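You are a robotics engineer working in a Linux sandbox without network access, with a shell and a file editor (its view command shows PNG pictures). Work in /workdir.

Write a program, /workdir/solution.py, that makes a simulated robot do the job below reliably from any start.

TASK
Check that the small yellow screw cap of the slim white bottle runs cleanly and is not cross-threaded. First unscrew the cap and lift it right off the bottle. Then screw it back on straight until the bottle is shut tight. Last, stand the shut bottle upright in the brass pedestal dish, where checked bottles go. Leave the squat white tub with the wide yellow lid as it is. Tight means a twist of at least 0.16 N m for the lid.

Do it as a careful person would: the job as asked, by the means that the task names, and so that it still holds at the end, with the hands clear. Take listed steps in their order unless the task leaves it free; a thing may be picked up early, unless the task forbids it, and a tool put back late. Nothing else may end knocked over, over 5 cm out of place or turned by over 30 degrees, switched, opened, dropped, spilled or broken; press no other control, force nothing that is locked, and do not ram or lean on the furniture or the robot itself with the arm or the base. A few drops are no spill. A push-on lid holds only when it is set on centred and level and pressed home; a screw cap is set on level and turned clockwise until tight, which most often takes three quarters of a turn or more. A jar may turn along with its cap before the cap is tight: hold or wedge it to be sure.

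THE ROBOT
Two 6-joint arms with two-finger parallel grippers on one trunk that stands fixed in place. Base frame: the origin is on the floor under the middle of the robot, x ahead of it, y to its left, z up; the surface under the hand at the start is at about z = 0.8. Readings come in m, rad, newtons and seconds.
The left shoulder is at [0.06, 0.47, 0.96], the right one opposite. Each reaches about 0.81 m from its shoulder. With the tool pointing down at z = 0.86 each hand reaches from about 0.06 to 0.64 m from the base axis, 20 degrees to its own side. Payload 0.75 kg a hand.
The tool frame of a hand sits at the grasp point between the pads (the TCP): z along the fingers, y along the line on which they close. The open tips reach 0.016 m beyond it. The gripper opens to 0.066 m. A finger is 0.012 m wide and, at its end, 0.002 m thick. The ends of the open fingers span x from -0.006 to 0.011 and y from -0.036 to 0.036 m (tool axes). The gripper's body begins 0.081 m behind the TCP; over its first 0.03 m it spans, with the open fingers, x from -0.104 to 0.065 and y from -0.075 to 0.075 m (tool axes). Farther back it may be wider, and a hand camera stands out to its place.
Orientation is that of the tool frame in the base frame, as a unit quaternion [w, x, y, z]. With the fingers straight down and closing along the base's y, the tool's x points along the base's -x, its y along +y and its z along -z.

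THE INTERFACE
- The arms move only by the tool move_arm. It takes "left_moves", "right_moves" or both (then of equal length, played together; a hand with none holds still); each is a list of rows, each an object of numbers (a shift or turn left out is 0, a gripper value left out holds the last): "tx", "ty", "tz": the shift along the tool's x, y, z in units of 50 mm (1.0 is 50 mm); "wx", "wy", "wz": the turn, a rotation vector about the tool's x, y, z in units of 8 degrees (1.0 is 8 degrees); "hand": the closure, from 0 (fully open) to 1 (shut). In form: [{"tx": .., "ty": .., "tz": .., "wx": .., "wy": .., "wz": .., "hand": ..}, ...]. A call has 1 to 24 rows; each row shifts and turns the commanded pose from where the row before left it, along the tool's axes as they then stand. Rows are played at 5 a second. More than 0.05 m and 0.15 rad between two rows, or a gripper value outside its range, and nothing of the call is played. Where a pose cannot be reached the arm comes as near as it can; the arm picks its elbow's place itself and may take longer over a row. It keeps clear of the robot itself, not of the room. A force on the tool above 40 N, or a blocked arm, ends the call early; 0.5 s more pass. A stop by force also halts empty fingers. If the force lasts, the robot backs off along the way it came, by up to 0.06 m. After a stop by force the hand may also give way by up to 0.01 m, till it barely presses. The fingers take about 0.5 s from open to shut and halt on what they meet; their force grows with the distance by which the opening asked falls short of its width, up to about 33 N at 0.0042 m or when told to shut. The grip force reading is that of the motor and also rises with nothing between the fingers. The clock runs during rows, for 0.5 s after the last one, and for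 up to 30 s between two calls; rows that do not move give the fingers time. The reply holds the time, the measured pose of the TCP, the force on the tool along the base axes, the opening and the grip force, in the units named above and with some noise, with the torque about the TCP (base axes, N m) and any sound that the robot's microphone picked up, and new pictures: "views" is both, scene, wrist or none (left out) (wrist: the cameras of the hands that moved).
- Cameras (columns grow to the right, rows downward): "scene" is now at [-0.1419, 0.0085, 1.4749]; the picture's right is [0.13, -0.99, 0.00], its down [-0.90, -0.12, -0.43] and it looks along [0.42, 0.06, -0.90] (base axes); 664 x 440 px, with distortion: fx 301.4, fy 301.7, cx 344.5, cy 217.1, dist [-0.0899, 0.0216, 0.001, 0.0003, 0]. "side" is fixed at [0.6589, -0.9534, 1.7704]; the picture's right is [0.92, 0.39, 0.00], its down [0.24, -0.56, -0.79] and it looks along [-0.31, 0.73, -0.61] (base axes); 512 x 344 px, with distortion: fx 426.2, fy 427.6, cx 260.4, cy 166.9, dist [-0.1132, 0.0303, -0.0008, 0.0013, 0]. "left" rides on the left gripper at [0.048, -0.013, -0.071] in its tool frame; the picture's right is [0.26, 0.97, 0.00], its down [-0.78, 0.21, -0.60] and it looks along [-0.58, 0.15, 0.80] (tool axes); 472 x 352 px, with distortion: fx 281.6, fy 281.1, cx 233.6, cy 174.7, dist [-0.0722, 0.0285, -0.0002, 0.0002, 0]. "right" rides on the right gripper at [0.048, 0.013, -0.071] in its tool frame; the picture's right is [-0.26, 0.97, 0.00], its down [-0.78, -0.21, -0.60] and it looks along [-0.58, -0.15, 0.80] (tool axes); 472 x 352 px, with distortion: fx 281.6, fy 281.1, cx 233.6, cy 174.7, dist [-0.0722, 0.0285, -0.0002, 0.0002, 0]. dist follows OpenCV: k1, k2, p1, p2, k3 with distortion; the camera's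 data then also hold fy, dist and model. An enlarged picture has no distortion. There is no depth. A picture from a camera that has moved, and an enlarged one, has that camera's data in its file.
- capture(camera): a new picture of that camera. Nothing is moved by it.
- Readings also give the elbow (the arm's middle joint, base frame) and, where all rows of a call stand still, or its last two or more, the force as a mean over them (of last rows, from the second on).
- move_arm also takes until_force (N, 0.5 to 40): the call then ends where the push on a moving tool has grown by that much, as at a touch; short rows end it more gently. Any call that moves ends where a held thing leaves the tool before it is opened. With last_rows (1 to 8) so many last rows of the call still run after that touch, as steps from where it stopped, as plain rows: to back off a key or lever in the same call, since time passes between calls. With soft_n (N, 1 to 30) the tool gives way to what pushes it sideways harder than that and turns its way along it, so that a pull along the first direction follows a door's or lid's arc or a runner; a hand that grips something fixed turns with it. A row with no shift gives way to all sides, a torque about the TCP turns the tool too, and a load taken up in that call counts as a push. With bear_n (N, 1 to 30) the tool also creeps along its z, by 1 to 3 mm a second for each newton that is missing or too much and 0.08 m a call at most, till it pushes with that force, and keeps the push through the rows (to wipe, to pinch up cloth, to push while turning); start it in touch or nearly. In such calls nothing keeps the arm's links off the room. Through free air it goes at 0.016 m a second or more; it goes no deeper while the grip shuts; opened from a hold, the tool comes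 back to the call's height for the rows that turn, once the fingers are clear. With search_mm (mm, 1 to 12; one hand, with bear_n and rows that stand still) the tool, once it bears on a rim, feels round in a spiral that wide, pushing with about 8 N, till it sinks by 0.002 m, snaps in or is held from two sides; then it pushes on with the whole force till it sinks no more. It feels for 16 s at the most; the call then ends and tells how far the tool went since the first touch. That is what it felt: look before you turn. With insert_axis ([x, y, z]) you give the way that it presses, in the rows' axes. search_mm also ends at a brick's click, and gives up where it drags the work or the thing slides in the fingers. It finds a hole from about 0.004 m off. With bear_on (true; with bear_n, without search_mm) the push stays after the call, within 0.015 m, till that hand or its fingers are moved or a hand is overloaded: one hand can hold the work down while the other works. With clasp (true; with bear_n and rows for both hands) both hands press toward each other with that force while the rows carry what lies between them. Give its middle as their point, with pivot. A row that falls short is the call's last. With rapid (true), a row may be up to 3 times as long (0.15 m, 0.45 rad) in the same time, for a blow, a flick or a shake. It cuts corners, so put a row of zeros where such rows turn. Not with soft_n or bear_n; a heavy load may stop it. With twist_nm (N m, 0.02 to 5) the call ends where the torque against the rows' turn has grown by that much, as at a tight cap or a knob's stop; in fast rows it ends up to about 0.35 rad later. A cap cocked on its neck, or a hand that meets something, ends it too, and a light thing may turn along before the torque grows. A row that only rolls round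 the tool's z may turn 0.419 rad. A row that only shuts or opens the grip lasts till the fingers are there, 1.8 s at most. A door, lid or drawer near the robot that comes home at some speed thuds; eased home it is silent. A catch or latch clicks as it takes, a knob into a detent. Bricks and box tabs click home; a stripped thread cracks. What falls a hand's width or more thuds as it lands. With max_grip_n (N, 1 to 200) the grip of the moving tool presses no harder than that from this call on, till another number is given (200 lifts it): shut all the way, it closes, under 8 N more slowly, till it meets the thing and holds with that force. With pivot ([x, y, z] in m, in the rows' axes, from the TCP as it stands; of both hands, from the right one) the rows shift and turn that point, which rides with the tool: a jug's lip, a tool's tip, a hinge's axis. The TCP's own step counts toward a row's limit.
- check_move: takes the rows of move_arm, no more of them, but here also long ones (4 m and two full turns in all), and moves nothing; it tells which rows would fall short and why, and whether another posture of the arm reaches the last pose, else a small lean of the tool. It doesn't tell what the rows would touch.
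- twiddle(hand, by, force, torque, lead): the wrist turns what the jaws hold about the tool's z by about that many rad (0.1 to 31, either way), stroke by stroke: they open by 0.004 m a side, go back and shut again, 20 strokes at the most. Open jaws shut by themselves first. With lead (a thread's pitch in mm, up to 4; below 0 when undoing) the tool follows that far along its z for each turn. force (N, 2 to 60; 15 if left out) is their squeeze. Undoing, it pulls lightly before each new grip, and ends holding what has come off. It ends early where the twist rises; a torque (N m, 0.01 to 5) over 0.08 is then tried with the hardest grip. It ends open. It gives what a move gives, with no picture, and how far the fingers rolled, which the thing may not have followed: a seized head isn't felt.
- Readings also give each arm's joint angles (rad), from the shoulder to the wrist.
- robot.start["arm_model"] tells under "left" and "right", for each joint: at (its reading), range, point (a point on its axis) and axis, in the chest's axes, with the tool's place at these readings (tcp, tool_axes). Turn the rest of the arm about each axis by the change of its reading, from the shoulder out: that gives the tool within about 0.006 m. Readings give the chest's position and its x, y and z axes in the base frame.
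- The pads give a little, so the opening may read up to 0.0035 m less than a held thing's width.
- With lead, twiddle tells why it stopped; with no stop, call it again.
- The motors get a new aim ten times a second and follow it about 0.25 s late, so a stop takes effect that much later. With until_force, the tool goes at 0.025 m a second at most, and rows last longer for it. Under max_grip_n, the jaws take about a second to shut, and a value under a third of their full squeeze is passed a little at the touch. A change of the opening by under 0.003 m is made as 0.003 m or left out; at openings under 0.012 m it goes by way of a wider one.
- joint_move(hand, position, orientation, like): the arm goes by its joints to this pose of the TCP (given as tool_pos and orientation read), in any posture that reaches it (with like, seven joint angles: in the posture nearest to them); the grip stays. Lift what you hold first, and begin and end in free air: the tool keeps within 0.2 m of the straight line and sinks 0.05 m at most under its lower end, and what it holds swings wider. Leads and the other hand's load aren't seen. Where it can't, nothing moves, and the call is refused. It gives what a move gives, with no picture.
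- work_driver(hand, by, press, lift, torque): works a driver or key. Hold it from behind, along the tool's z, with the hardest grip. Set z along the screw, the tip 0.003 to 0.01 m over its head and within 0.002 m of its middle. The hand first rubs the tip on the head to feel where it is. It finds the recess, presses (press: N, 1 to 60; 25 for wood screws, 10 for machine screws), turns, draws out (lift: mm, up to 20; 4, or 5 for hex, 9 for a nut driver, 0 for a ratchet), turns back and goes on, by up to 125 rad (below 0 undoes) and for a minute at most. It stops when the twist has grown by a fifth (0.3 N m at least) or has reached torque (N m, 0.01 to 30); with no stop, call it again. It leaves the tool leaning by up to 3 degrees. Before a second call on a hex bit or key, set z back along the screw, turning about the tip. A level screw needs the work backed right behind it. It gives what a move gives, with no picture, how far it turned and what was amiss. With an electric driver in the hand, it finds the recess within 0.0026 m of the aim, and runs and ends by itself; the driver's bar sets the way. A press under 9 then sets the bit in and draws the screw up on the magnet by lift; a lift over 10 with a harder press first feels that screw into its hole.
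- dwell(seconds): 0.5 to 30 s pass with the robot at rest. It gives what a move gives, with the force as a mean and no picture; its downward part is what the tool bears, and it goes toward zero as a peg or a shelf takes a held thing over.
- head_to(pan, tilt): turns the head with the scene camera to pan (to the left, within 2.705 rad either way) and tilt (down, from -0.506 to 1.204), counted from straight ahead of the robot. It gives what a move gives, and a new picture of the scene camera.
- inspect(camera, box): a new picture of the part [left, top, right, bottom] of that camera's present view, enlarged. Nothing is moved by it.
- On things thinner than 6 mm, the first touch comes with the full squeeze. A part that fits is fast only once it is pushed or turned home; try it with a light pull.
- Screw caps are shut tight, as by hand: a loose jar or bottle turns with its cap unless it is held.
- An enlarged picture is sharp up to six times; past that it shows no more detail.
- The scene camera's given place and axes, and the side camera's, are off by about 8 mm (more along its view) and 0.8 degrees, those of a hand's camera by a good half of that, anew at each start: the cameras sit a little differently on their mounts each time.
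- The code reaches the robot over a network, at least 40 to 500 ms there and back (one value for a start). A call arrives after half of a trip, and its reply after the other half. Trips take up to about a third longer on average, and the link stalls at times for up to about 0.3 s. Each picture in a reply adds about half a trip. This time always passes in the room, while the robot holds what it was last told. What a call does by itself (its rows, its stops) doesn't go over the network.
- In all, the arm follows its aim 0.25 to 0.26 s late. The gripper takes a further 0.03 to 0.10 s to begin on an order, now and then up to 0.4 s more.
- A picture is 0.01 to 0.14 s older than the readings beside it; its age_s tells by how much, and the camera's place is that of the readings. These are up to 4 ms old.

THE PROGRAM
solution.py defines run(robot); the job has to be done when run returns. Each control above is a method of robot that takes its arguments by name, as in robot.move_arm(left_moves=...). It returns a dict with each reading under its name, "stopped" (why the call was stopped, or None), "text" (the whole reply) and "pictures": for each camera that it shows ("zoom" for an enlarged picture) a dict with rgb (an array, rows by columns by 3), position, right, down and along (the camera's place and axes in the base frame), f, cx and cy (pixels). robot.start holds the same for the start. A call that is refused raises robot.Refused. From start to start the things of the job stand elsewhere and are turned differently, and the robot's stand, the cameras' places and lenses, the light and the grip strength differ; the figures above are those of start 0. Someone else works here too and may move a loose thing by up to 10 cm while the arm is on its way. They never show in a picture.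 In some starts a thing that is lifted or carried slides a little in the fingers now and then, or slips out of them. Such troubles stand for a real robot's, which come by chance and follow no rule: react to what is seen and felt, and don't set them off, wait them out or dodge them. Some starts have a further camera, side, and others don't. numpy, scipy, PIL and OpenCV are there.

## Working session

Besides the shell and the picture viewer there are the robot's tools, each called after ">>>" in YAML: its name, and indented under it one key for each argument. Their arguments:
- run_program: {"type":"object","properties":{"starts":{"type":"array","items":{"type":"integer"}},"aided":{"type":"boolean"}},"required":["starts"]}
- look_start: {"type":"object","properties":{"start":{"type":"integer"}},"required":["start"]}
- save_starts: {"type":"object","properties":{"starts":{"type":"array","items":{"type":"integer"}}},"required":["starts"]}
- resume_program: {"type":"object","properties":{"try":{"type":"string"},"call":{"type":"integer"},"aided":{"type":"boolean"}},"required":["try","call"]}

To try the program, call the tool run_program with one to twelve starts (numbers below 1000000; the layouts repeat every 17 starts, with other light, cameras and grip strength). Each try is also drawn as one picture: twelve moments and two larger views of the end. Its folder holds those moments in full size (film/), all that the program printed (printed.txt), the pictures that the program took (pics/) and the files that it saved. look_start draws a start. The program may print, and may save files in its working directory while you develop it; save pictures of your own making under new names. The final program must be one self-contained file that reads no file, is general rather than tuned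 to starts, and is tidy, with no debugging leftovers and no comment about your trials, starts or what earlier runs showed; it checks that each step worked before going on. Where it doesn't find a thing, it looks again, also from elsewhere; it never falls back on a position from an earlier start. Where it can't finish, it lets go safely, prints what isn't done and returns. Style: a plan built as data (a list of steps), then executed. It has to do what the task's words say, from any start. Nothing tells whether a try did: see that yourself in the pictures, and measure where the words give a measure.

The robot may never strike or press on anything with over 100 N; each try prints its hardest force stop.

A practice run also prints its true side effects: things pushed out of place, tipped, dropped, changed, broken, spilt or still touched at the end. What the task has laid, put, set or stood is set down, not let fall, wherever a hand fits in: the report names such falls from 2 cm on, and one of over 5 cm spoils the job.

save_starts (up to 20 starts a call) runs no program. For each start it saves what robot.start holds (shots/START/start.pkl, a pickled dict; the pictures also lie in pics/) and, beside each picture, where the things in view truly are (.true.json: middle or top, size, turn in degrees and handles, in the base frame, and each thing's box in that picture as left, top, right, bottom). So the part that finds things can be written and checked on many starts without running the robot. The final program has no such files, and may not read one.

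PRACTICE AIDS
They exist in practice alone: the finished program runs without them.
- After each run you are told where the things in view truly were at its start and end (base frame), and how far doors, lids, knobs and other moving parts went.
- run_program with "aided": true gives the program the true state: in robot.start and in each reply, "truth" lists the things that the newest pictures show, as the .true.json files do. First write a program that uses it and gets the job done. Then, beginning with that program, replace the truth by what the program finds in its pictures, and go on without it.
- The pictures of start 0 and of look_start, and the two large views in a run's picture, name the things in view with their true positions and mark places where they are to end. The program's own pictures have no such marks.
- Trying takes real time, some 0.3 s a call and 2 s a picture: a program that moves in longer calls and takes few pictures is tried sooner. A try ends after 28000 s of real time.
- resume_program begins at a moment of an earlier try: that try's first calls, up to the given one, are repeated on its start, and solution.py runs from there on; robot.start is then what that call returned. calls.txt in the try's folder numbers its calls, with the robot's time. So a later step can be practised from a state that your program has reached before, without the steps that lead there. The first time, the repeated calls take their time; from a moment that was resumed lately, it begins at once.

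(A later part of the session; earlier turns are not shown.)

```bash
cd /workdir/dev; cat p2_vision.py
```

```text
# ---------------------------------------------------------------- pictures and outlines

class View:
    """A picture together with the pose of its camera."""

    def __init__(self, picture, pose=None):
        self.rgb = picture["rgb"]
        self.smooth = cv2.GaussianBlur(self.rgb.astype(np.float32), (0, 0), 0.8)
        self.size = np.array(self.rgb.shape[1::-1])
        self.focal = np.array([picture["f"], picture.get("fy", picture["f"])])
        self.centre = np.array([picture["cx"], picture["cy"]])
        self.radial = picture.get("dist", (0, 0))[:2]
        if pose is None:
            u, _, v = np.linalg.svd(np.stack([picture["right"], picture["down"], picture["along"]], 1))
            pose = frame(u @ v, picture["position"])
        self.pose = pose

    def shrunk(self, times):
        picture = {"rgb": cv2.resize(self.rgb, None, fx=1 / times, fy=1 / times, interpolation=cv2.INTER_AREA)}
        picture["f"], picture["fy"] = self.focal / times
        picture["cx"], picture["cy"] = (self.centre + 0.5) / times - 0.5
        return View(picture, self.pose)

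    def local(self, points):
        return (np.asarray(points) - self.pose[:3, 3]) @ self.pose[:3, :3]

    def project(self, points):
        local = self.local(points)
        flat = local[..., :2] / np.maximum(local[..., 2:], 1e-3)
        r2 = np.minimum((flat ** 2).sum(-1, keepdims=True), 2.5)
        return flat * (1 + self.radial[0] * r2 + self.radial[1] * r2 ** 2) * self.focal + self.centre

    def ray(self, pixel):
        """The direction seen at a pixel, scaled to unit depth."""
        flat = bent = (np.asarray(pixel, float) - self.centre) / self.focal
        for _ in range(5):
            r2 = flat @ flat
            flat = bent / (1 + self.radial[0] * r2 + self.radial[1] * r2 ** 2)
        return self.pose[:3, :3] @ np.append(flat, 1.0)

    def on_level(self, point, height):
        """Where the line of sight through a point meets a level."""
        eye = self.pose[:3, 3]
        return eye + (point - eye) * (height - eye[2]) / (point[2] - eye[2])

    def colours(self, pixels):
        pixels = pixels.astype(np.float32)
        return cv2.remap(self.smooth, pixels[..., 0], pixels[..., 1], cv2.INTER_LINEAR,
                         borderMode=cv2.BORDER_REPLICATE)

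    def shows(self, pixels):
        return ((pixels > 4) & (pixels < self.size - 5)).all(-1)


def yellowness(rgb):
    red, green, blue = np.moveaxis(rgb, -1, 0)
    return (green - blue - 0.4 * np.abs(red - green)) / (green + blue + 20)


def yellow(rgb):
    return np.clip(yellowness(rgb), 0, 0.35)


def brass(rgb):
    return 2 * np.minimum(yellowness(rgb), 0.25) - 0.5 * np.log(rgb.mean(-1) + 40)


def yellow_edge(inner, outer):
    return (yellowness(inner) - yellowness(outer)) / 0.12


def dark_edge(inner, outer):
    inner, outer = inner.mean(-1), outer.mean(-1)
    return np.log((outer + 15) / (inner + 15)) * np.clip(1.4 - inner / 130, 0.1, 1) / 0.3


def any_edge(inner, outer):
    step = np.log((outer + 25) / (inner + 25))
    grey = step.mean(-1, keepdims=True)
    return np.sqrt(grey[..., 0] ** 2 + 4 * ((step - grey) ** 2).sum(-1)) / 0.1


def cap_edge(inner, outer):
    return np.maximum(yellow_edge(inner, outer), np.minimum(any_edge(inner, outer) / 2, 0.8))


class Lathe:
    """A round thing made of convex parts, each a profile of (radius, height) and a kind of edge.

    Only the heights within a part's span give true edges; the rest is where it joins the next part.
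    """

    def __init__(self, *parts):
        angles = np.linspace(0, 2 * np.pi, 96, endpoint=False)
        self.parts = [(np.array([(r * np.cos(a), r * np.sin(a), z) for r, z in profile for a in angles]), edge, span)
                      for profile, edge, span in parts]
        self.points = np.concatenate([part[0] for part in self.parts])
        self.middle = np.array([0, 0, (self.points[:, 2].min() + self.points[:, 2].max()) / 2])

    def outline(self, view, pose):
        """For each part: its visible outline points, their outward normals in the picture, its edge."""
        eye = apply(np.linalg.inv(pose), view.pose[:3, 3])
        flats = [view.project(apply(pose, part[0])).astype(np.float32) for part in self.parts]
        rings = [cv2.convexHull(flat, returnPoints=False)[:, 0] for flat in flats]
        gaps = [abs(eye[2] - np.clip(eye[2], part[0][:, 2].min(), part[0][:, 2].max())) for part in self.parts]
        result = []
        for (points, edge, span), flat, ring, gap in zip(self.parts, flats, rings, gaps):
            ring = np.append(ring, ring[0])
            sides = np.diff(flat[ring], axis=0)
            lengths = np.linalg.norm(sides, axis=1) + 1e-6
            run = np.append(0, np.cumsum(lengths))
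            at = np.linspace(0, run[-1], 80, endpoint=False)
            side = np.searchsorted(run, at, "right") - 1
            spots = np.stack([np.interp(at, run, points[ring, k]) for k in range(3)], 1)
            normals = (sides / lengths[:, None])[side] @ np.array([[0, -1], [1, 0]])
            pixels = view.project(apply(pose, spots))
            keep = view.shows(pixels) & (spots[:, 2] >= span[0]) & (spots[:, 2] <= span[1])
            for other_flat, other_ring, other_gap in zip(flats, rings, gaps):
                if other_gap < gap:
                    keep &= [cv2.pointPolygonTest(other_flat[other_ring], tuple(p), True) < -3 for p in pixels]
            result.append((spots[keep], normals[keep], edge))
        return result


class Fingers:
    """The edges of both fingertips as the hand's own camera sees them, in the tool frame."""

    def __init__(self, opening):
        points, ways = [], []
        for side in (1, -1):
            flip = np.array([1, side, 1])
            near, far = np.array([0.0084, opening / 2, 0.0155]), np.array([-0.0014, opening / 2, 0.0155])
            for start, way, first, last, sense in (
                    (near + (0, 0.0021, 0), np.array([0.204, 0.424, -1]) * 0.03, 0.06, 1.0, -1),
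                    (near, far - near, 0.2, 0.8, 1),
                    (far, np.array([-0.356, 0.097, -1]) * 0.03, 0.06, 1.0, 1)):
                points += [(start + t * way) * flip for t in np.linspace(first, last, 14)]
                ways += [way * flip * sense * side] * 14
        self.points, self.ways = np.array(points), np.array(ways)

    def outline(self, view, pose):
        pixels = view.project(apply(pose, self.points))
        along = view.project(apply(pose, self.points + 0.01 * self.ways)) - pixels
        normals = along / np.linalg.norm(along, axis=1, keepdims=True) @ np.array([[0, 1], [-1, 0]])
        keep = view.shows(pixels)
        return [(self.points[keep], normals[keep], dark_edge)]


WHOLE = (-1, 1)
CAP_RIM, CAP_MIDDLE, NECK_TOP, DISH_SEAT = 0.1186, 0.127, 0.133, 0.06
BODY_PART = ([(0.0218, 0), (0.0241, 0.0035), (0.0241, 0.084), (0.0233, 0.0914), (0.0132, 0.1082)],
             any_edge, (-1, 0.107))
NECK_PART = ([(0.0113, 0.1083), (0.0113, 0.1185)], any_edge, (0.112, 0.117))
CAP_PART = ([(0.0137, CAP_RIM), (0.0137, 0.1196), (0.0134, 0.1335), (0.0129, 0.1354), (0.012, 0.1361)],
            cap_edge, WHOLE)
BOTTLE = Lathe(BODY_PART, NECK_PART, CAP_PART)
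OPEN_BOTTLE = Lathe(BODY_PART, ([(0.01085, 0.1255), (0.01085, 0.1256)], any_edge, WHOLE))
CAP = Lathe(CAP_PART)
DISH = Lathe(([(0.0336, 0), (0.0336, 0.003)], dark_edge, WHOLE),
             ([(0.02, 0.05), (0.0628, 0.078), (0.0628, 0.079)], dark_edge, WHOLE))
LID_PART = ([(0.035, 0.043), (0.0348, 0.0515), (0.0335, 0.053)], cap_edge, WHOLE)
TUB = Lathe(([(0.0305, 0), (0.0315, 0.004), (0.0315, 0.043)], any_edge, (-1, 0.04)), LID_PART)
TUB_LID = Lathe(LID_PART)


def edge_profiles(view, pixels, normals, edge, reach):
    """Along each normal: the offsets tried, the edge strength (0 to 1) and the colour slope there."""
    offsets = np.arange(-reach - 1.5, reach + 1.6, 0.5)
    colours = view.colours(pixels[:, None] + offsets[:, None] * normals[:, None])
    strength = np.maximum(edge(colours[:, :-6], colours[:, 6:]), 0) ** 2
    slope = np.linalg.norm(colours[:, 4:-2] - colours[:, 2:-4], axis=-1)
    return offsets[3:-3], strength / (1 + strength), slope


def consensus(lever, offsets, strength, slope, change, spread):
    """The pose step that lays most of the outline on edges, from random sets of edge peaks."""
    random = np.random.default_rng(0)
    peaks = strength * (slope >= np.roll(slope, 1, 1)) * (slope >= np.roll(slope, -1, 1))
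    odds = (peaks ** 2).ravel() + 1e-9
    rows, columns = np.unravel_index(random.choice(odds.size, (2500, 6), p=odds / odds.sum()), peaks.shape)
    picked = lever[rows]
    steps = np.linalg.solve(picked.transpose(0, 2, 1) @ picked + np.diag(spread ** -2.0),
                            (picked * offsets[columns][..., None]).sum(1)[..., None]
                            - (change / spread ** 2)[:, None])[..., 0]
    support = np.pad(cv2.GaussianBlur(cv2.dilate(peaks, np.ones((1, 7))), (9, 1), 2), ((0, 0), (1, 1)))

    def merit(trials):
        index = np.clip(np.rint((trials @ lever.T - offsets[0]) * 2).astype(int) + 1, 0, len(offsets) + 1)
        return support[np.arange(len(lever)), index].sum(1) - 0.5 * (((change + trials) / spread) ** 2).sum(1)

    steps = np.vstack([steps[np.argsort(-merit(steps))[:40]], np.zeros(6)])
    for width in (4.0, 2.5, 1.5):
        near = peaks * np.exp(-0.5 * ((offsets - (steps @ lever.T)[..., None]) / width) ** 2)
        weight, target = near.max(-1), offsets[near.argmax(-1)]
        weighted = lever.T * weight[:, None]
        steps = np.linalg.solve(weighted @ lever + np.diag(spread ** -2.0),
                                weighted @ target[..., None] - (change / spread ** 2)[:, None])[..., 0]
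    return steps[np.argmax(merit(steps))]


def polish(lever, offsets, strength, slope, change, spread):
    """A robust least-squares step to the nearest edges, and how well each point then agrees."""
    found = offsets[np.argmax(strength * np.sqrt(slope) * np.exp(-0.5 * (offsets / offsets[-1]) ** 2), 1)]
    for _ in range(3):
        pull = slope ** 2 * np.exp(-0.5 * ((offsets - found[:, None]) / 1.2) ** 2) + 1e-9
        found = (pull * offsets).sum(1) / pull.sum(1)
    clear = np.clip(4 * strength[np.arange(len(found)), np.rint((found - offsets[0]) * 2).astype(int)], 0, 1)
    step = np.zeros(6)
    for _ in range(6):
        weighted = lever.T * clear / (1 + (found - lever @ step) ** 2) ** 2
        step = np.linalg.solve(weighted @ lever + np.diag(spread ** -2.0), weighted @ found - change / spread ** 2)
    return step, clear * (np.abs(found - lever @ step) < 1.5)


def fit(view, shape, guess, centre, shift, tilt, reaches=(24, 8)):
    """Lay a shape's outline on the picture's edges, starting from a guess that may be off by
    about shift and by about tilt round the point centre.

    Gives the pose and, for each part, the share of its visible outline that lies on edges.
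    """
    spread = np.append(np.broadcast_to(shift, 3), np.broadcast_to(tilt, 3))
    change = np.zeros(6)
    for reach, wide in [(reach, True) for reach in reaches] + [(4, False)] * 3:
        pose = nudged(guess, change, centre)
        parts = shape.outline(view, pose)
        points, normals = (np.concatenate([part[k] for part in parts]) for k in (0, 1))
        if len(points) < 15:
            return pose, np.zeros(len(parts))
        pixels = view.project(apply(pose, points))
        lever = np.stack([((view.project(apply(nudged(guess, change + 1e-6 * unit, centre), points)) - pixels)
                           * normals).sum(1) / 1e-6 for unit in np.eye(6)], 1)
        profiles = [edge_profiles(view, view.project(apply(pose, spots)), across, edge, reach)
                    for spots, across, edge in parts if len(spots)]
        evidence = (lever, profiles[0][0], *(np.concatenate([p[k] for p in profiles]) for k in (1, 2)), change, spread)
        if wide:
            change = change + consensus(*evidence)
        else:
            step, agree = polish(*evidence)
            change = change + step
    shares = np.split(agree, np.cumsum([len(part[0]) for part in parts])[:-1])
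    return nudged(guess, change, centre), np.array([share.sum() / max(len(share), 12) for share in shares])


def blob_guesses(view, shape, guess, feature, within, scales=(0.88, 1.0, 1.13), count=2):
    """Guesses moved to where a patch of the shape's size stands out most in the feature picture."""
    middle = apply(guess, shape.middle)
    spot, depth = view.project(middle), view.local(middle)[2]
    hull = cv2.convexHull((view.project(apply(guess, shape.points)) - spot).astype(np.float32))[:, 0]
    shrink = max(1.0, np.abs(hull).max() / 16)
    small = cv2.resize(feature, None, fx=1 / shrink, fy=1 / shrink, interpolation=cv2.INTER_AREA)
    stands_out = []
    for scale in scales:
        inner, outer = np.zeros((2, 51, 51), np.float32)
        for patch, grown in ((inner, 1.0), (outer, 1.3)):
            cv2.fillConvexPoly(patch, np.rint((hull * scale * grown / shrink + 25) * 16).astype(np.int32), 1, shift=4)
        ring = outer - inner
        stands_out.append(cv2.filter2D(small, -1, inner / inner.sum() - ring / ring.sum()))
    stands_out = np.array(stands_out)
    pixels = (np.stack(np.meshgrid(*map(np.arange, small.shape[::-1])), -1) + 0.5) * shrink - 0.5
    stands_out -= 0.05 * (np.linalg.norm(pixels - spot, axis=-1) * depth / view.focal[0] / within) ** 2
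    guesses = []
    for _ in range(count):
        k, row, column = np.unravel_index(stands_out.argmax(), stands_out.shape)
        guesses.append(shifted(guess, view.pose[:3, 3] + view.ray(pixels[row, column]) * depth / scales[k] - middle))
        stands_out[:, max(row - 10, 0):row + 11, max(column - 10, 0):column + 11] = -9
    return guesses


def find_bottle(view, guess, within=0.03, tilt=0.06):
    """The pose of the capped bottle near a guess, or None."""
    best, best_merit = None, 0
    for start in blob_guesses(view, CAP, guess, yellow(view.smooth), within) + [guess]:
        middle = apply(start, CAP.middle)
        pose, (body, _, cap) = fit(view, BOTTLE, start, middle, 0.08 * view.local(middle)[2], (tilt, tilt, 1e-4))
        share, colour = 0.6 * body + 0.4 * cap, yellow_share(view, CAP, pose)
        if body > 0.35 and share > (0.5 if colour > 0.25 else 0.85) and share + 0.3 * colour > best_merit:
            best, best_merit = pose, share + 0.3 * colour
    return best


def yellow_share(view, shape, pose):
    """How much of what the shape covers in the picture is yellow; glare makes it paler."""
    rgb = view.colours(view.project(apply(pose, shape.middle + 0.8 * (shape.points - shape.middle)))[None])
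    return np.mean(yellowness(rgb) > np.where(rgb[..., 1] > 245, 0.1, 0.19))


def find_dish(view, guess):
    """The pose of the dish near a guess, or None.  The picture is made coarse so that the scallops blur."""
    middle = apply(guess, (0, 0, 0.07))
    coarse = view.shrunk(0.0025 * view.focal[0] / view.local(middle)[2])
    pose, (foot, rim) = fit(coarse, DISH, guess, middle, 0.012, (0.02, 0.02, 1e-4), reaches=(10, 4))
    return pose if 0.3 * foot + 0.7 * rim > 0.55 else None


def find_tub(view, guess):
    """The pose of the tub near a guess, or None."""
    middle = apply(guess, TUB.middle)
    coarse = view.shrunk(0.0012 * view.focal[0] / view.local(middle)[2])
    pose, (_, lid) = fit(coarse, TUB, guess, middle, 0.012, (0.02, 0.02, 1e-4), reaches=(14, 5))
    return pose if lid > 0.55 and yellow_share(view, TUB_LID, pose) > 0.25 else None


def find_mount(view, opening):
    """The camera's true pose in the tool frame, from a view that is placed in the tool frame; or None."""
    tool, (share,) = fit(view, Fingers(opening), frame(), view.pose[:3, 3], 0.005, 0.005, reaches=(45, 10))
    return np.linalg.inv(tool) @ view.pose if share > 0.7 else None


def sightings(view, look, height, hole, radius, count):
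    """Places on the bench where a disc or ring at that height stands out most from what is round it."""
    cell = radius / 5
    grid = np.stack(np.meshgrid(np.arange(0.1, 0.75, cell), np.arange(-0.75, 0.75, cell), [BENCH + height]), -1)[:, :, 0]
    pixels = view.project(grid)
    feature = look(view.colours(pixels))
    across, down = np.meshgrid(np.arange(-9, 10), np.arange(-9, 10))
    apart, way = np.hypot(across, down), np.arctan2(down, across)
    ring = (apart > 6) & (apart < 9)
    patches = [(apart >= hole / cell) & (apart < 4.9)] + [ring & (np.cos(way - k * np.pi / 4) > 0.9) for k in range(8)]
    inner, *sectors = [cv2.filter2D(feature, -1, patch / patch.sum()) for patch in patches]
    stands_out = np.where(view.shows(pixels), inner - np.sort(sectors, 0)[-4:].mean(0), -9)
    places = []
    for _ in range(count):
        row, column = np.unravel_index(stands_out.argmax(), stands_out.shape)
        places.append(grid[row, column] - height * UP)
        stands_out[np.linalg.norm(grid - grid[row, column], axis=-1) < max(2 * radius, 0.05)] = -9
    return places


def bench_front(view, x):
    """How near to the robot the bench top reaches, coming from x: the first edge that runs right across."""
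    xs = np.arange(x - 0.025, 0.1, -0.004)
    grid = np.stack(np.meshgrid(xs, np.arange(-0.3, 0.3, 0.01), [BENCH]), -1)[:, :, 0]
    colours = view.colours(view.project(grid))
    steps = np.median(any_edge(colours[:, :-5], colours[:, 5:]), 0)
    return xs[2 + np.argmax(steps > 2)]
```

```bash
cd /workdir/dev; cat p3_arm.py p4_plan.py
```

```text
# ---------------------------------------------------------------- the robot

class Rig:
    """The robot's controls and its latest readings."""

    def __init__(self, robot):
        self.robot = robot
        self.readings = robot.start

    def call(self, control, **arguments):
        try:
            reply = getattr(self.robot, control)(**arguments)
        except self.robot.Refused as refusal:
            raise Changed(f"the robot refused {control}: {refusal}") from refusal
        if "left_tool_pos" in reply:
            self.readings = reply
        return reply

    def enlarge(self, camera, wide, point, half):
        """An enlarged view of what lies within half of a point of the wide view."""
        extent = wide.size / 2 * np.clip(2 * half * wide.focal[1] / wide.local(point)[2] / wide.size[1], 0.1, 1)
        middle = np.clip(wide.project(point), extent, wide.size - extent)
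        box = [int(round(edge)) for edge in (*(middle - extent), *(middle + extent))]
        return View(self.call("inspect", camera=camera, box=box)["pictures"]["zoom"], wide.pose)


class Arm:
    """One arm.  Its poses are those of the readings; aim is the pose that it was last told to take."""

    def __init__(self, rig, hand):
        self.rig, self.hand = rig, hand
        self.aim = self.pose
        self.lens = View(rig.readings["pictures"][hand])
        self.mount = np.linalg.inv(self.pose) @ self.lens.pose
        self.droop = np.eye(3)
        self.parked = False

    def reading(self, name):
        return np.array(self.rig.readings[f"{self.hand}_{name}"])

    @property
    def pose(self):
        return frame(Rotation.from_quat(np.roll(self.reading("orientation"), -1)).as_matrix(), self.reading("tool_pos"))

    @property
    def waist(self):
        return about_z(MIRROR[self.hand] * self.reading("joint angles")[0])

    @property
    def skew(self):
        """The turn from the tool as it is read to the tool as it truly is: the droop, which swings with the arm."""
        return self.waist @ self.droop @ self.waist.T

    @property
    def true_pose(self):
        return frame(self.skew @ self.pose[:3, :3], self.pose[:3, 3])

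    @property
    def joints(self):
        return solve(self.hand, self.pose, np.delete(self.reading("joint angles"), 2))

    @property
    def width(self):
        return float(self.reading("gripper_width"))

    @property
    def twist(self):
        """How hard the hand is turning clockwise, as seen from behind it."""
        return -float(self.reading("moment") @ self.pose[:3, 2])

    def order(self, control, **arguments):
        """Tells whether the arm could follow the order to its end; a stop on the way is raised."""
        reply = self.rig.call(control, **arguments)
        if reply["stopped"]:
            self.aim = self.pose
            raise Changed(f"the {self.hand} arm was {reply['stopped'].split(';')[0]}")
        return "out of reach" not in reply["text"]

    def play(self, rows, **options):
        return all(self.order("move_arm", **{f"{self.hand}_moves": rows[first:first + 24]}, **options)
                   for first in range(0, len(rows), 24))

    def jump(self, goal, like=np.zeros(6)):
        """Take the aim to goal joint by joint, in the posture nearest to like."""
        self.parked = False
        self.order("joint_move", hand=self.hand, position=goal[:3, 3].tolist(),
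                   orientation=np.roll(Rotation.from_matrix(goal[:3, :3]).as_quat(), 1).tolist(),
                   like=np.insert(solve(self.hand, goal, like), 2, 0).tolist())
        self.aim = goal

    def move(self, goal, stride=0.02, rest=0):
        """Shift the aim to goal in even rows, then stand still for rest rows.

        Rows can fall short where the wrist is straight; the joints themselves then go the rest of the way.
        """
        start, self.aim, self.parked = self.aim, goal, False
        count = int(max(norm(goal[:3, 3] - start[:3, 3]) / stride, miss(frame(start[:3, :3]), frame(goal[:3, :3])) / 0.006)) + 1
        path = [arc(self.hand, start, goal, k / count) for k in range(count + 1)]
        steps = [np.linalg.inv(before) @ after for before, after in zip(path, path[1:])]
        rows = [np.append(step[:3, 3] / 0.05, turn_of(step[:3, :3]) / np.radians(8)).tolist() for step in steps]
        if not self.play([dict(zip(("tx", "ty", "tz", "wx", "wy", "wz"), row)) for row in rows] + [{}] * rest):
            self.aim = self.resting()
            self.jump(goal, self.joints)

    def grip(self, width, force=200):
        self.play([{"hand": 1 - width / OPEN}], max_grip_n=force)

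    def rise_to(self, height):
        """Go straight up to a height, or up and toward the shoulder if the arm is too short for that."""
        if self.pose[2, 3] < height:
            goal = shifted(self.aim, (height - self.pose[2, 3]) * UP)
            inward = -0.005 * heading(bearing(self.hand, goal[:3, 3]))
            while norm(wrist_of(self.hand, goal)) > 0.56:
                goal = shifted(goal, inward)
            self.move(goal)

    def park(self):
        """Go up and out of the head camera's way, pointing down."""
        self.rise_to(1.03)
        self.jump(frame(pointing(0, DOWN), shoulder(self.hand) + (0.24, -0.03 * MIRROR[self.hand], 0.14)))
        self.droop, self.parked = np.eye(3), True

    def slack(self, q):
        """How far friction and weight leave each joint beyond its aim, after it rose and after it fell."""
        elbow, _, pose = links(self.hand, q)
        outward = heading(MIRROR[self.hand] * q[0])
        load = pose[:3, 3] - 0.15 * pose[:3, 2]
        levers = [abs((load - joint) @ outward) for joint in (shoulder(self.hand), elbow)]
        return (np.array([-2, 2.5, 1, -2, -2, -3]) / 1000,
                np.array([2, 3 + 75 * levers[0], 48 * levers[1], 2, 3, 3]) / 1000)

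    def aim_for(self, goal):
        """The aim that should bring the joints to rest at goal."""
        if norm(wrist_of(self.hand, goal)) > UPPER_ARM + FOREARM - 0.002:
            raise Changed(f"the {self.hand} hand cannot reach its place")
        q = self.joints
        wanted = solve(self.hand, goal, q)
        low, high = self.slack(wanted)
        lag, way = q - solve(self.hand, self.aim, q), wanted - q
        near = np.abs(way) < 0.03
        low, high = np.where(near, np.minimum(lag, low), low), np.where(near, np.maximum(lag, high), high)
        idle = np.abs(way) < np.array([0.8, 0.8, 1, 2.5, 1.5, 6]) / 1000
        return links(self.hand, wanted - np.where(idle, lag, np.where(way > 0, low, high)))[2]

    def resting(self, share=0.5):
        """The aim that leaves the joints where they are: ready to sink at share 0, ready to rise at share 1."""
        q = self.joints
        low, high = self.slack(q)
        return links(self.hand, q - low - (high - low) * np.array([0.5, share, 0.5, 0.5, 0.5, 0.5]))[2]

    def reach(self, goal, within=0.004, stride=0.02, tries=4):
        """Bring the reading of the tool to goal in spite of the joints' friction."""
        for _ in range(tries):
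            self.move(self.aim_for(goal), stride, rest=3)
            if miss(self.pose, goal) < within:
                break

    def descend(self, goal, heights):
        """Come straight down through these heights above goal; tells whether something stopped the hand."""
        self.move(self.aim_for(shifted(goal, heights[0] * UP)))
        self.move(self.aim_for(shifted(goal, heights[1] * UP)), rest=2)
        lag = self.pose[:3, 3] - self.aim[:3, 3]
        for height in heights[2:]:
            self.move(frame(self.aim[:3, :3], goal[:3, 3] + height * UP - lag), rest=3)
            stalled = self.pose[2, 3] > goal[2, 3] + height + 0.0022
            if height < 0.008 and stalled and self.reading("ft_force")[2] > 9:
                return True
            lag = (lag + self.pose[:3, 3] - self.aim[:3, 3]) / 2
        return False

    def look(self, point, half):
        """An enlarged view round a point from the hand's camera."""
        self.lens.pose = self.true_pose @ self.mount
        return self.rig.enlarge(self.hand, self.lens, point, half)

    def plumb(self, seen, axis=UP):
        """Learn the hand's droop from a thing whose true axis is known; gives the thing's corrected pose."""
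        spin = swing(seen[:3, 2], axis)
        self.droop = self.waist.T @ spin @ self.skew @ self.waist
        return nudged(seen, np.append(np.zeros(3), turn_of(spin)), self.pose[:3, 3])

    def calibrate(self):
        """Find how the camera truly sits on the hand, from its view of the fingertips."""
        mounts = []
        for width in (0.03, 0.048, OPEN):
            self.grip(width)
            self.lens.pose = self.mount
            mounts.append(find_mount(self.rig.enlarge(self.hand, self.lens, 0.005 * UP, 0.045), self.width))
        mounts = [mount for mount in mounts if mount is not None]
        if not mounts:
            raise Failed(f"the {self.hand} camera does not show its fingers")
        self.mount = min(mounts, key=lambda mount: sum(miss(mount, other) for other in mounts))


Thing = namedtuple("Thing", "name patch find face half radius height")
THE_BOTTLE = Thing("bottle", (yellow, 0.128, 0, 0.014), find_bottle, 0.05, 0.1, 0.024, 0.136)
THE_DISH = Thing("dish", (brass, 0.072, 0, 0.06), find_dish, 0.07, 0.11, 0.066, 0.079)
THE_TUB = Thing("tub", (yellow, 0.051, 0.026, 0.036), find_tub, 0.05, 0.08, 0.036, 0.053)
THINGS = (THE_BOTTLE, THE_DISH, THE_TUB)


class Head:
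    """The scene camera, and where the things stand on the bench as far as it has seen."""

    GAZES = ((0.0, 0.9), (0.45, 0.9), (-0.45, 0.9), (0.0, 0.7), (0.0, 1.1))

    def __init__(self, rig):
        self.rig = rig
        self.picture = self.wide = None
        self.offset = np.zeros(3)
        self.places = {}

    def gaze(self, pan, tilt):
        self.picture = self.rig.call("head_to", pan=pan, tilt=tilt)["pictures"]["scene"]
        self.correct(np.zeros(3))

    def correct(self, shift):
        """Allow for the camera showing everything off by shift."""
        self.offset = self.offset + shift
        self.places = {thing: place + shift for thing, place in self.places.items()}
        self.wide = View(self.picture, shifted(View(self.picture).pose, self.offset))

    def see(self, thing, foot):
        """The pose of a thing whose foot is about there, taking the height of the foot as known; or None."""
        view = self.rig.enlarge("scene", self.wide, foot + thing.height / 2 * UP, thing.half)
        seen = thing.find(view, frame(origin=foot))
        if seen is None:
            return None
        face = apply(seen, thing.face * UP)
        return shifted(seen, view.on_level(face, face[2] + foot[2] - seen[2, 3]) - face)

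    def spot(self, thing):
        """Look for a thing where it last stood, then wherever something looks like it; tells whether it was seen."""
        seen = self.see(thing, self.places[thing]) if thing in self.places else None
        if seen is None:
            self.picture = self.rig.call("capture", camera="scene")["pictures"]["scene"]
            self.correct(np.zeros(3))
            for place in sightings(self.wide, *thing.patch, count=4):
                seen = self.see(thing, place)
                if seen is not None:
                    break
        if seen is not None:
            self.places[thing] = seen[:3, 3]
        return seen is not None

    def survey(self, things=THINGS):
        """Find things, turning the head about for those that are not seen at once."""
        for gaze in self.GAZES:
            self.gaze(*gaze)
            things = [thing for thing in things if not self.spot(thing)]
            if not things:
                return
        raise Failed("not found on the bench: " + ", ".join(thing.name for thing in things))

    def moved(self, things):
        """Look again at things that may be hidden; tells whether one of them is seen to have moved."""
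        before = dict(self.places)
        return any([self.spot(thing) and norm(self.places[thing] - before[thing]) > 0.012 for thing in things])


# ---------------------------------------------------------------- choosing hands and places

CAP_GRIP, CAP_LOOK = 0.134, 0.215
CRUISE = BENCH + 0.105
MOVING_COST = 2.0
BODY_WIDTH, CAP_WIDTH = 0.0465, 0.027
Grip = namedtuple("Grip", "pitch veer height width cost")
HOLD_GRIPS = [Grip(np.radians(7), np.radians(veer), 0.074, BODY_WIDTH, abs(veer) / 120)
              for veer in (0, 30, -30, 42, -42, 54, -54, 66, -66, 78, -78)]
CARRY_GRIPS = [Grip(np.radians(pitch), np.radians(veer), height, width, cost + abs(veer) / 80)
               for pitch in (30, 45, 60) for veer in (0, 40, -40)
               for height, width, cost in ((0.064, BODY_WIDTH, 0), (0.129, CAP_WIDTH, 1.5))]
HAND_BALLS = np.array([(x, side * y, z, radius) for side in (1, -1) for x, y, z, radius in (
    (0.004, 0.035, 0.005, 0.012), (0, 0.045, -0.03, 0.019), (0, 0.052, -0.065, 0.025), (0, 0.05, -0.097, 0.028),
    (0.042, 0.008, -0.088, 0.026), (-0.075, 0, -0.115, 0.038), (0, 0, -0.15, 0.04), (0, 0, -0.2, 0.045))])


def approach(grip):
    """The stops on the way to a grip from the side, each as (back, height, pitch, veer)."""
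    pitch, veer, height = grip[:3]
    return [(0.14 * np.cos(pitch), 0.17, np.radians(62), veer),
            (0.01 + 0.07 * np.cos(pitch), max(height, 0.085 + 0.03 * np.sin(pitch)), pitch, veer),
            (0.045, height, pitch, veer), (0.003, height, pitch, veer)]


def delivery(grip, foot):
    """The stops of lifting or lowering the bottle and of drawing back from it."""
    pitch, veer, height = grip[:3]
    return [(0, height + CRUISE - foot[2], pitch, veer), (0, height, pitch, veer),
            (0.045 * np.cos(pitch), height + 0.045 * np.sin(pitch), pitch, veer)]


def squeeze(room, least, ample):
    """A cost that is nothing with ample room, 2 at the least room, and endless below that."""
    return np.inf if room < least else 2 * max((ample - room) / (ample - least), 0) ** 2


def cramp(hand, poses, obstacles):
    """The cost of how near these tool poses come to the ends of the arm's reach and to the obstacles."""
    spans = [norm(wrist_of(hand, pose)) for pose in poses]
    ahead = min(wrist_of(hand, pose) @ heading(bearing(hand, poses[-1][:3, 3])) for pose in poses)
    cost = squeeze(-max(spans), -0.588, -0.555) + squeeze(min(spans), 0.14, 0.22) + squeeze(ahead, 0.06, 0.12)
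    balls = np.concatenate([apply(pose, HAND_BALLS[:, :3]) for pose in poses])
    for thing, place in obstacles.items():
        beside = np.maximum(np.hypot(*(balls - place)[:, :2].T) - thing.radius, 0)
        above = np.maximum(balls[:, 2] - BENCH - thing.height, 0)
        cost += squeeze((np.hypot(beside, above) - np.tile(HAND_BALLS[:, 3], len(poses))).min(), 0.004, 0.03)
    return cost


def awkwardness(hand, foot, stops, obstacles):
    """The cost of stops about an upright thing: their cramp, and a straight wrist close to it, which steers badly."""
    poses = [stance(hand, foot, *stop) for stop in stops]
    cost = cramp(hand, poses, obstacles)
    if cost < np.inf:
        joints = [solve(hand, pose) for pose, stop in zip(poses, stops) if stop[2] == stops[-1][2]]
        bends = np.array([q[4] * np.exp(1j * q[3]) for q in joints])
        cost += 1.2 * max(1 - np.abs(np.linspace(bends, np.roll(bends, 1), 9)).min() / 0.15, 0)
    return cost


def best_roles(foot, obstacles):
    """(cost, holding hand, its grip, cap hand) for working the cap where the bottle stands."""
    above = {hand: awkwardness(hand, foot, [(0, CAP_LOOK, DOWN, 0)], {}) for hand in HANDS}
    return min((above[capper] if above[capper] == np.inf else
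                above[capper] + grip.cost + awkwardness(holder, foot, approach(grip), obstacles), holder, grip, capper)
               for holder, capper in (HANDS, HANDS[::-1]) for grip in HOLD_GRIPS)


def pick_costs(foot, obstacles):
    """For each hand and grip, the cost of picking the bottle up where it stands."""
    return {(hand, grip): grip.cost + awkwardness(hand, foot, approach(grip) + delivery(grip, foot), obstacles)
            for hand in HANDS for grip in CARRY_GRIPS}


def best_carrier(picks, target, obstacles):
    """(cost, hand, grip) for taking the bottle to target, given the costs of picking it up."""
    return min((cost if cost == np.inf else cost + awkwardness(hand, target, delivery(grip, target), obstacles),
                hand, grip) for (hand, grip), cost in picks.items())


def free_places(start, obstacles, front):
    """(cost, place) for the free places on the bench, the best first: near start and well clear of the obstacles.

    Only the strip between the bench's front edge and the things themselves is taken to be free.
    """
    depth = max(np.median([place[0] for place in (start, *obstacles.values())]) + 0.01, front + 0.1)
    places = [np.array([x, y, BENCH]) for x in np.arange(front + 0.055, depth, 0.02) for y in np.arange(-0.4, 0.41, 0.02)]
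    costs = [2 * norm((place - start)[:2]) + sum(squeeze(norm((place - other)[:2]) - thing.radius, 0.05, 0.09)
                                                 for thing, other in obstacles.items()) for place in places]
    return [(costs[k], places[k]) for k in np.argsort(costs) if costs[k] < np.inf]


def cheapest(options, *extras, limit=np.inf):
    """The place of least cost below limit among sorted (cost, place) options, with extra costs added; or None."""
    best = None
    for cost, place in options:
        for extra in extras:
            cost += extra(place) if cost < limit else 0
        if cost < limit:
            best, limit = place, cost
    return best
```

```bash
cd /workdir/dev; cat p5_job.py
```

```text
# ---------------------------------------------------------------- the job

ROLL_END, LEAD = 2.8, 0.003 / (2 * np.pi)
SNUG, FIRM, TIGHT, JAMMED = 0.07, 0.18, 0.25, 0.7
PROBES = [(0, 0)] * 2 + [(radius * np.cos(angle), radius * np.sin(angle))
                         for radius, count in ((0.0008, 5), (0.0017, 9))
                         for angle in np.arange(count) * 4 * np.pi / count]
SEARCHES = ((0.15, 0.045, 0.06), (0.09, 0.012, 0.04), (0.085, 0.006, 0.02))  # field of view, doubt of place and of tilt
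SET_DOWN = np.append([0.022, 0.014], np.arange(0.011, -0.02, -0.002))


class Job:
    """The steps of the job and what they hand on to each other."""

    def __init__(self, robot):
        self.rig = Rig(robot)
        self.head = Head(self.rig)
        self.arms = {hand: Arm(self.rig, hand) for hand in HANDS}
        self.front = None           # the bench's front edge
        self.lean = UP              # the axis of the bottle as it stands
        self.holder = None          # the arm that has the bottle
        self.grip = None            # how it has it
        self.in_hand = None         # the bottle's pose in that arm's tool frame
        self.sag = None             # by how much that arm reads heights too high
        self.capper = None          # the arm that works the cap
        self.axis = None            # the foot of the bottle as that arm reads it
        self.shut_height = None     # the height of that foot, seen with the cap tight
        self.on_neck = None         # that arm's pose with the cap's rim on the neck
        self.bottle_up = self.cap_up = False

    @property
    def bottle(self):
        return self.head.places[THE_BOTTLE]

    @property
    def seat(self):
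        return self.head.places[THE_DISH] + DISH_SEAT * UP

    @property
    def obstacles(self):
        return {thing: self.head.places[thing] for thing in (THE_DISH, THE_TUB)}

    @property
    def held(self):
        """The pose of the bottle in the holding hand."""
        return self.holder.true_pose @ self.in_hand

    def get_ready(self):
        for arm in self.arms.values():
            arm.rise_to(1.1)
        for arm in self.arms.values():
            arm.park()
            arm.calibrate()

    def look_round(self):
        self.head.survey()
        self.front = bench_front(self.head.wide, min(place[0] for place in self.head.places.values()))

    # -- handling the bottle

    def grasp(self, arm, grip):
        """Take the bottle from the side, looking at it afresh from each stop on the way in."""
        bottle = frame(swing(UP, self.lean), self.bottle)
        *stops, last = approach(grip)
        for stop, (half, within, tilt) in zip(stops, SEARCHES):
            for _ in range(3):
                arm.reach(stance(arm.hand, foot_of(bottle, grip.height), *stop, arm.skew))
                if stop is stops[0] and self.head.moved(THINGS):
                    raise Changed("something on the bench has been moved")
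                seen = find_bottle(arm.look(apply(bottle, 0.07 * UP), half), bottle, within, tilt)
                if seen is None or miss(seen, bottle) > 1.5 * within + 0.015:
                    if stop is not stops[-1] or self.head.moved([THE_BOTTLE]):
                        raise Changed("the bottle is not where it stood")
                    break
                expected, bottle = bottle, arm.plumb(seen, self.lean)
                self.head.correct((bottle[:3, 3] - self.bottle) * LEVEL)
                if miss(seen, expected) < within:
                    break
        arm.reach(stance(arm.hand, foot_of(bottle, grip.height), *last, arm.skew), within=0.002, stride=0.01)
        self.holder, self.grip, self.sag = arm, grip, bottle[2, 3] - self.bottle[2]
        self.close_on(bottle)

    def close_on(self, bottle):
        """Shut the holding hand gently on the bottle that stands between its fingers, then hard."""
        arm = self.holder
        arm.grip(0, force=8)
        arm.move(arm.resting(0.15))
        arm.grip(0)
        if abs(arm.width - self.grip.width) > 0.004:
            raise Changed("the fingers did not close on the bottle")
        self.in_hand = np.linalg.inv(arm.true_pose) @ bottle
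        self.sight_bottle()

    def sight_bottle(self):
        """See how the bottle now sits between the fingers; tells whether it was seen."""
        arm = self.holder
        if arm.width < self.grip.width - 0.006:
            raise Changed("the bottle has slipped out of the hand")
        view = arm.look(apply(self.held, 0.07 * UP), 0.085)
        seen, (body, _, _) = fit(view, BOTTLE, self.held, arm.pose[:3, 3], 0.005, (0.07, 0.07, 1e-4), (48, 12))
        if body > 0.45:
            self.in_hand = np.linalg.inv(arm.true_pose) @ seen
        return body > 0.45

    def upright_at(self, place, height):
        """The holding hand's pose that has the bottle upright with its foot at that place and height."""
        arm = self.holder
        true_axes = swing(self.held[:3, 2], UP) @ arm.true_pose[:3, :3]
        axes = arm.skew.T @ true_axes
        spin = about_z(bearing(arm.hand, place) + self.grip.veer - np.arctan2(axes[1, 2], axes[0, 2]))
        return frame(spin @ axes, np.append(place[:2], height + self.sag) - spin @ true_axes @ self.in_hand[:3, 3])

    def carry_to(self, place, height, stride=0.02):
        self.bottle_up = True
        self.holder.reach(self.upright_at(place, height), stride=stride, tries=2)
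        self.sight_bottle()

    def set_down(self, place):
        """Lower the held bottle until something bears it."""
        self.carry_to(place, place[2] + 0.03, stride=0.012)
        if not self.holder.descend(self.upright_at(place, place[2]), SET_DOWN):
            raise Changed("nothing bears the bottle where it should stand")
        self.holder.move(self.holder.resting(0.15))
        self.head.places[THE_BOTTLE] = np.append(self.held[:2, 3], place[2])
        self.bottle_up, self.lean = False, UP

    def carrier(self, foot, target):
        return best_carrier(pick_costs(foot, self.obstacles), target, self.obstacles)

    def pick_up(self, target):
        cost, hand, grip = self.carrier(self.bottle, target)
        if cost == np.inf:
            raise Changed("no hand can take the bottle where it has to go")
        self.grasp(self.arms[hand], grip)
        self.carry_to(self.held[:3, 3], CRUISE, stride=0.012)

    def make_room(self, cost_at):
        """Stand the bottle elsewhere if that makes what comes next much easier."""
        picks = pick_costs(self.bottle, self.obstacles)
        place = cheapest(free_places(self.bottle, self.obstacles, self.front),
                         lambda place: best_carrier(picks, place, self.obstacles)[0], cost_at,
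                         limit=cost_at(self.bottle) - MOVING_COST)
        if place is not None:
            self.pick_up(place)
            if self.head.moved([THE_DISH, THE_TUB]):
                raise Changed("something on the bench has been moved")
            self.carry_to(place, CRUISE)
            self.set_down(place)
            self.let_go()
            self.look_round()

    def hold_bottle(self):
        self.make_room(lambda place: best_roles(place, self.obstacles)[0]
                       + min(self.carrier(place, self.seat)[0], MOVING_COST + 2))
        cost, holder, grip, capper = best_roles(self.bottle, self.obstacles)
        if cost == np.inf:
            raise Changed("the hands cannot both get at the bottle")
        self.capper = self.arms[capper]
        self.grasp(self.arms[holder], grip)

    def lift_bottle(self):
        self.make_room(lambda place: self.carrier(place, self.seat)[0])
        self.pick_up(self.seat)

    def sight_dish(self):
        """Look at the dish again, and let the head camera learn its offset from the bottle in the hand."""
        self.head.spot(THE_DISH)
        foot = self.held[:3, 3] - self.sag * UP
        seen = self.head.see(THE_BOTTLE, foot)
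        if seen is not None and norm(seen[:3, 3] - foot) < 0.025:
            self.head.correct((foot - seen[:3, 3]) * LEVEL)
        if awkwardness(self.holder.hand, self.seat, delivery(self.grip, self.seat), self.obstacles) == np.inf:
            raise Changed("the hand that has the bottle cannot get at the dish")

    def bring_to_dish(self):
        self.head.spot(THE_DISH)
        for height in (CRUISE, self.seat[2] + 0.025):
            for _ in range(4):
                aimed_at = self.seat
                self.carry_to(aimed_at, height)
                self.sight_dish()
                if norm(self.seat - aimed_at) < 0.012:
                    break
            else:
                raise Changed("the dish does not keep its place")

    def stand_in_dish(self):
        """The bowl slopes, so a bottle that is set off its middle leans toward the middle once it is let go."""
        arm, middle = self.holder, self.seat
        for allowed in np.radians([3, 3, 4, 5, 7]):
            self.set_down(middle)
            arm.grip(OPEN)
            arm.play([{}] * 3)
            if not self.sight_bottle() or angle_between(self.held[:3, 2], UP) < allowed:
                return
            bottle = self.held
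            middle = np.append(apply(bottle, 0.04 * UP)[:2], middle[2])
            arm.reach(shifted(arm.pose, (apply(bottle, self.grip.height * UP) - arm.pose[:3, 3]) * LEVEL), within=0.002)
            self.close_on(bottle)
        raise Changed("the bottle does not stand straight in the dish")

    def check_dish(self):
        self.head.survey([THE_DISH])
        seen = self.head.see(THE_BOTTLE, self.seat)
        if seen is None or norm(seen[:3, 3] - self.seat) > 0.02:
            raise Changed("the bottle is not seen standing in the dish")
        if angle_between(seen[:3, 2], UP) > np.radians(7):
            self.lean = seen[:3, 2]
            raise Changed("the bottle leans in the dish")

    # -- handling the cap

    @property
    def roll(self):
        """How far the cap hand's wrist is turned clockwise from its middle."""
        return self.capper.joints[5] * MIRROR[self.capper.hand]

    def above(self, height, roll):
        """The cap hand's pose on the bottle's axis."""
        return stance(self.capper.hand, self.axis, 0, height, DOWN, 0, self.capper.skew) @ frame(about_z(roll))

    def take_cap(self, roll, heights):
        """Line the cap hand up with the bottle, looking from each height on the way down, and grip the cap."""
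        arm = self.capper
        half_way = frame(about_z((roll - self.roll) / 2))
        for _ in range(2):
            arm.move(arm.aim @ half_way)
        for height in heights:
            arm.reach(self.above(height, roll), within=0.0015, stride=0.01, tries=2)
            view = arm.look(self.axis + 0.1 * UP, 0.03 + (height - 0.09) / 2)
            seen = find_bottle(view, frame(origin=self.axis), 0.03, 0.05)
            if seen is None:
                raise Changed("the cap hand does not see the bottle")
            self.axis = foot_of(arm.plumb(seen), CAP_MIDDLE)
        arm.reach(self.above(CAP_GRIP, roll), within=0.0008, stride=0.006)
        arm.move(arm.resting())
        arm.grip(0)
        if abs(arm.width - CAP_WIDTH) > 0.003:
            raise Changed("the fingers did not close on the cap")

    def regrip(self, roll):
        self.capper.move(self.capper.resting())
        self.capper.grip(0.042)
        self.take_cap(roll, [CAP_GRIP + 0.004])

    def spin(self, angle, share=0.5, rise=0.0):
        """Turn the cap clockwise by an angle, following its thread and leaning up or down by share and rise."""
        arm = self.capper
        arm.move(shifted(arm.resting(share) @ frame(about_z(angle)), (rise - LEAD * angle) * UP))

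    def grip_cap(self):
        arm = self.capper
        self.axis = np.append(self.held[:2, 3], BENCH)
        arm.grip(0.046)
        arm.move(shifted(self.above(CAP_LOOK + 0.04, 0), -0.06 * heading(bearing(arm.hand, self.axis))), stride=0.03)
        self.take_cap(ROLL_END, [CAP_LOOK, 0.165, 0.145])
        self.shut_height = self.axis[2]

    def unscrew(self):
        """Turn the cap with a light upward pull, stroke by stroke, until it rises faster than its thread."""
        arm = self.capper
        for end in (-0.3, -ROLL_END, -ROLL_END, -ROLL_END, -ROLL_END):
            start = arm.pose[2, 3] - self.holder.pose[2, 3]
            for left in np.arange(self.roll - end, 0.1, -0.5):
                self.spin(-min(left, 0.5), share=1, rise=0.0015)
            if arm.pose[2, 3] - self.holder.pose[2, 3] - start > 0.0055:
                return
            self.regrip(ROLL_END)
        raise Changed("the cap does not come loose")

    def sight_neck(self):
        """Find the cap hand's pose that would set the cap level on the middle of the neck."""
        arm = self.capper
        tool = arm.true_pose
        view = arm.look((tool[:3, 3] + self.axis + 0.115 * UP) / 2, 0.055)
        guess = frame(swing(UP, -tool[:3, 2]), tool[:3, 3] + CAP_GRIP * tool[:3, 2])
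        cap, (cap_share,) = fit(view, CAP, guess, apply(guess, CAP.middle), 0.004, (0.06, 0.06, 1e-4), (40, 10))
        bottle, (body, mouth) = fit(view, OPEN_BOTTLE, frame(origin=self.axis), self.axis + NECK_TOP * UP, 0.003,
                                    (0.015, 0.015, 1e-4))
        if arm.width < CAP_WIDTH - 0.007 or cap_share < 0.4:
            raise Failed("the cap is no longer in the hand")
        if body < 0.35 or mouth < 0.35:
            raise Failed("the open neck is not to be seen")
        self.axis, rim = foot_of(bottle, NECK_TOP), apply(cap, CAP_RIM * UP)
        change = np.append(self.axis + NECK_TOP * UP - rim, turn_of(swing(cap[:3, 2], UP)))
        self.on_neck = nudged(arm.pose, change, rim)

    def lift_cap(self):
        arm = self.capper
        self.axis[2], self.cap_up = self.shut_height, True
        for height in (0.155, 0.195):
            arm.reach(frame(arm.pose[:3, :3], np.append(arm.pose[:2, 3], self.axis[2] + height)), stride=0.005, tries=1)
        self.sight_neck()
        if arm.pose[2, 3] - self.on_neck[2, 3] < 0.025:
            raise Failed("the cap is not clear of the bottle")

    def seat_cap(self):
        """Lower the cap gently, again and again about the middle of the neck, until it goes over its rim."""
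        arm = self.capper
        for count, offset in enumerate(PROBES * 2):
            if count % 4 == 0:
                arm.reach(shifted(self.on_neck, 0.02 * UP), within=0.002, stride=0.01, tries=2)
                self.sight_neck()
            arm.descend(shifted(self.on_neck, (*offset, 0)), (0.015, 0.009, 0.006, 0.0035, 0.0015, -0.0045))
            if arm.pose[2, 3] < self.on_neck[2, 3] - 0.0023:
                break
        else:
            raise Failed("the cap does not go over the neck")
        self.cap_up = False
        for _ in range(8):
            before = arm.pose[2, 3]
            arm.move(shifted(arm.resting(0), -0.004 * UP), rest=2)
            if before - arm.pose[2, 3] < 0.0005:
                break
        if self.on_neck[2, 3] - arm.pose[2, 3] < 0.009 or angle_between(arm.true_pose[:3, 2], -UP) > np.radians(4):
            self.regrip(-ROLL_END)

    def tighten(self):
        """Turn the cap home in short strokes; the twist is counted from what it takes to turn it freely."""
        arm = self.capper
        twists, excess, turned = [0.06] * 3, [0], 0
        while min(excess[-2:]) < TIGHT and min(excess[-12:]) < FIRM:
            if turned > 20:
                raise Changed("the cap turns but does not get tight")
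            if self.roll > ROLL_END - 0.05:
                self.regrip(-ROLL_END / 2)
            before = self.roll
            self.spin(0.18 if excess[-1] < SNUG else 0.07, share=0, rise=-0.002)
            turned += self.roll - before
            twists.append(arm.twist)
            excess.append(arm.twist - np.median(twists))
        if turned < 2.5 or max(excess) > JAMMED:
            raise Changed("the cap binds before it is down")

    # -- letting go

    def let_go(self):
        """Put down what is held in the air, open the hands, draw them back and park them."""
        if self.cap_up and self.capper.width > CAP_WIDTH - 0.007:
            self.lay_cap_down()
        if self.bottle_up and self.holder.width > self.grip.width - 0.006:
            self.stand_bottle_down()
        self.bottle_up = self.cap_up = False
        for arm in sorted(self.arms.values(), key=lambda arm: arm is self.holder):
            if not arm.parked:
                arm.move(arm.resting())
                arm.grip(OPEN)
                arm.reach(shifted(arm.pose, 0.008 * UP - 0.045 * arm.true_pose[:3, 2]), stride=0.01, tries=1)
                arm.park()

    def clear(self):
        """Let go after a mishap, bearing with further ones."""
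        for _ in range(2):
            with suppress(Changed):
                return self.let_go()
        self.let_go()

    def nearest_place(self, arm, stops, obstacles):
        place = cheapest(free_places(arm.pose[:3, 3], obstacles, self.front),
                         lambda place: awkwardness(arm.hand, place, stops(place), obstacles))
        if place is None:
            raise Failed("there is no free place within reach")
        return place

    def stand_bottle_down(self):
        self.carry_to(self.held[:3, 3], CRUISE)
        self.head.moved([THE_DISH, THE_TUB])
        place = self.nearest_place(self.holder, lambda place: delivery(self.grip, place), self.obstacles)
        self.carry_to(place, CRUISE)
        self.set_down(place)

    def lay_cap_down(self):
        arm = self.capper
        obstacles = {**self.obstacles, THE_BOTTLE._replace(radius=0.1): self.bottle}
        place = self.nearest_place(arm, lambda place: [(0, height, DOWN, 0) for height in (0.015, CAP_LOOK)], obstacles)
        for goal in (self.axis + CAP_LOOK * UP, place + CAP_LOOK * UP, place + 0.05 * UP):
            arm.reach(frame(arm.pose[:3, :3], goal))
        arm.descend(frame(arm.pose[:3, :3], place + 0.02 * UP), SET_DOWN)


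Step = namedtuple("Step", "name action back")
PLAN = [  # back: how many steps before this one the work begins again when things have changed
    Step("get the hands and their cameras ready", Job.get_ready, 0),
    Step("find the bottle, the dish and the tub", Job.look_round, 0),
    Step("take hold of the bottle", Job.hold_bottle, 1),
    Step("grip the cap", Job.grip_cap, 2),
    Step("unscrew the cap", Job.unscrew, 3),
    Step("lift the cap right off", Job.lift_cap, 4),
    Step("set the cap back on straight", Job.seat_cap, 5),
    Step("screw the cap tight", Job.tighten, 6),
    Step("let go of the shut bottle", Job.let_go, 0),
    Step("look at the bench again", Job.look_round, 0),
    Step("pick the bottle up", Job.lift_bottle, 1),
    Step("bring it over the dish", Job.bring_to_dish, 2),
    Step("stand it upright in the dish", Job.stand_in_dish, 3),
    Step("take the hands clear", Job.let_go, 0),
    Step("check that it stands there", Job.check_dish, 5),
]
RETRIES = 10


def run(robot):
    job = Job(robot)
    index, retries = 0, 0
    try:
        while index < len(PLAN):
            step = PLAN[index]
            try:
                step.action(job)
                index += 1
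            except Changed as change:
                retries += 1
                if retries > RETRIES:
                    raise
                print(f"Could not {step.name}: {change}. Trying again.")
                index -= step.back
                job.clear()
    except Failed as failure:
        print(f"Stopped: {failure}. Not done: " + "; ".join(step.name for step in PLAN[index:]) + ".")
        try:
            job.clear()
        except Failed as trouble:
            print(f"The hands are not clear: {trouble}.")
        return
    print("Done: the cap was off, is back on tight, and the bottle stands in the dish.")
```

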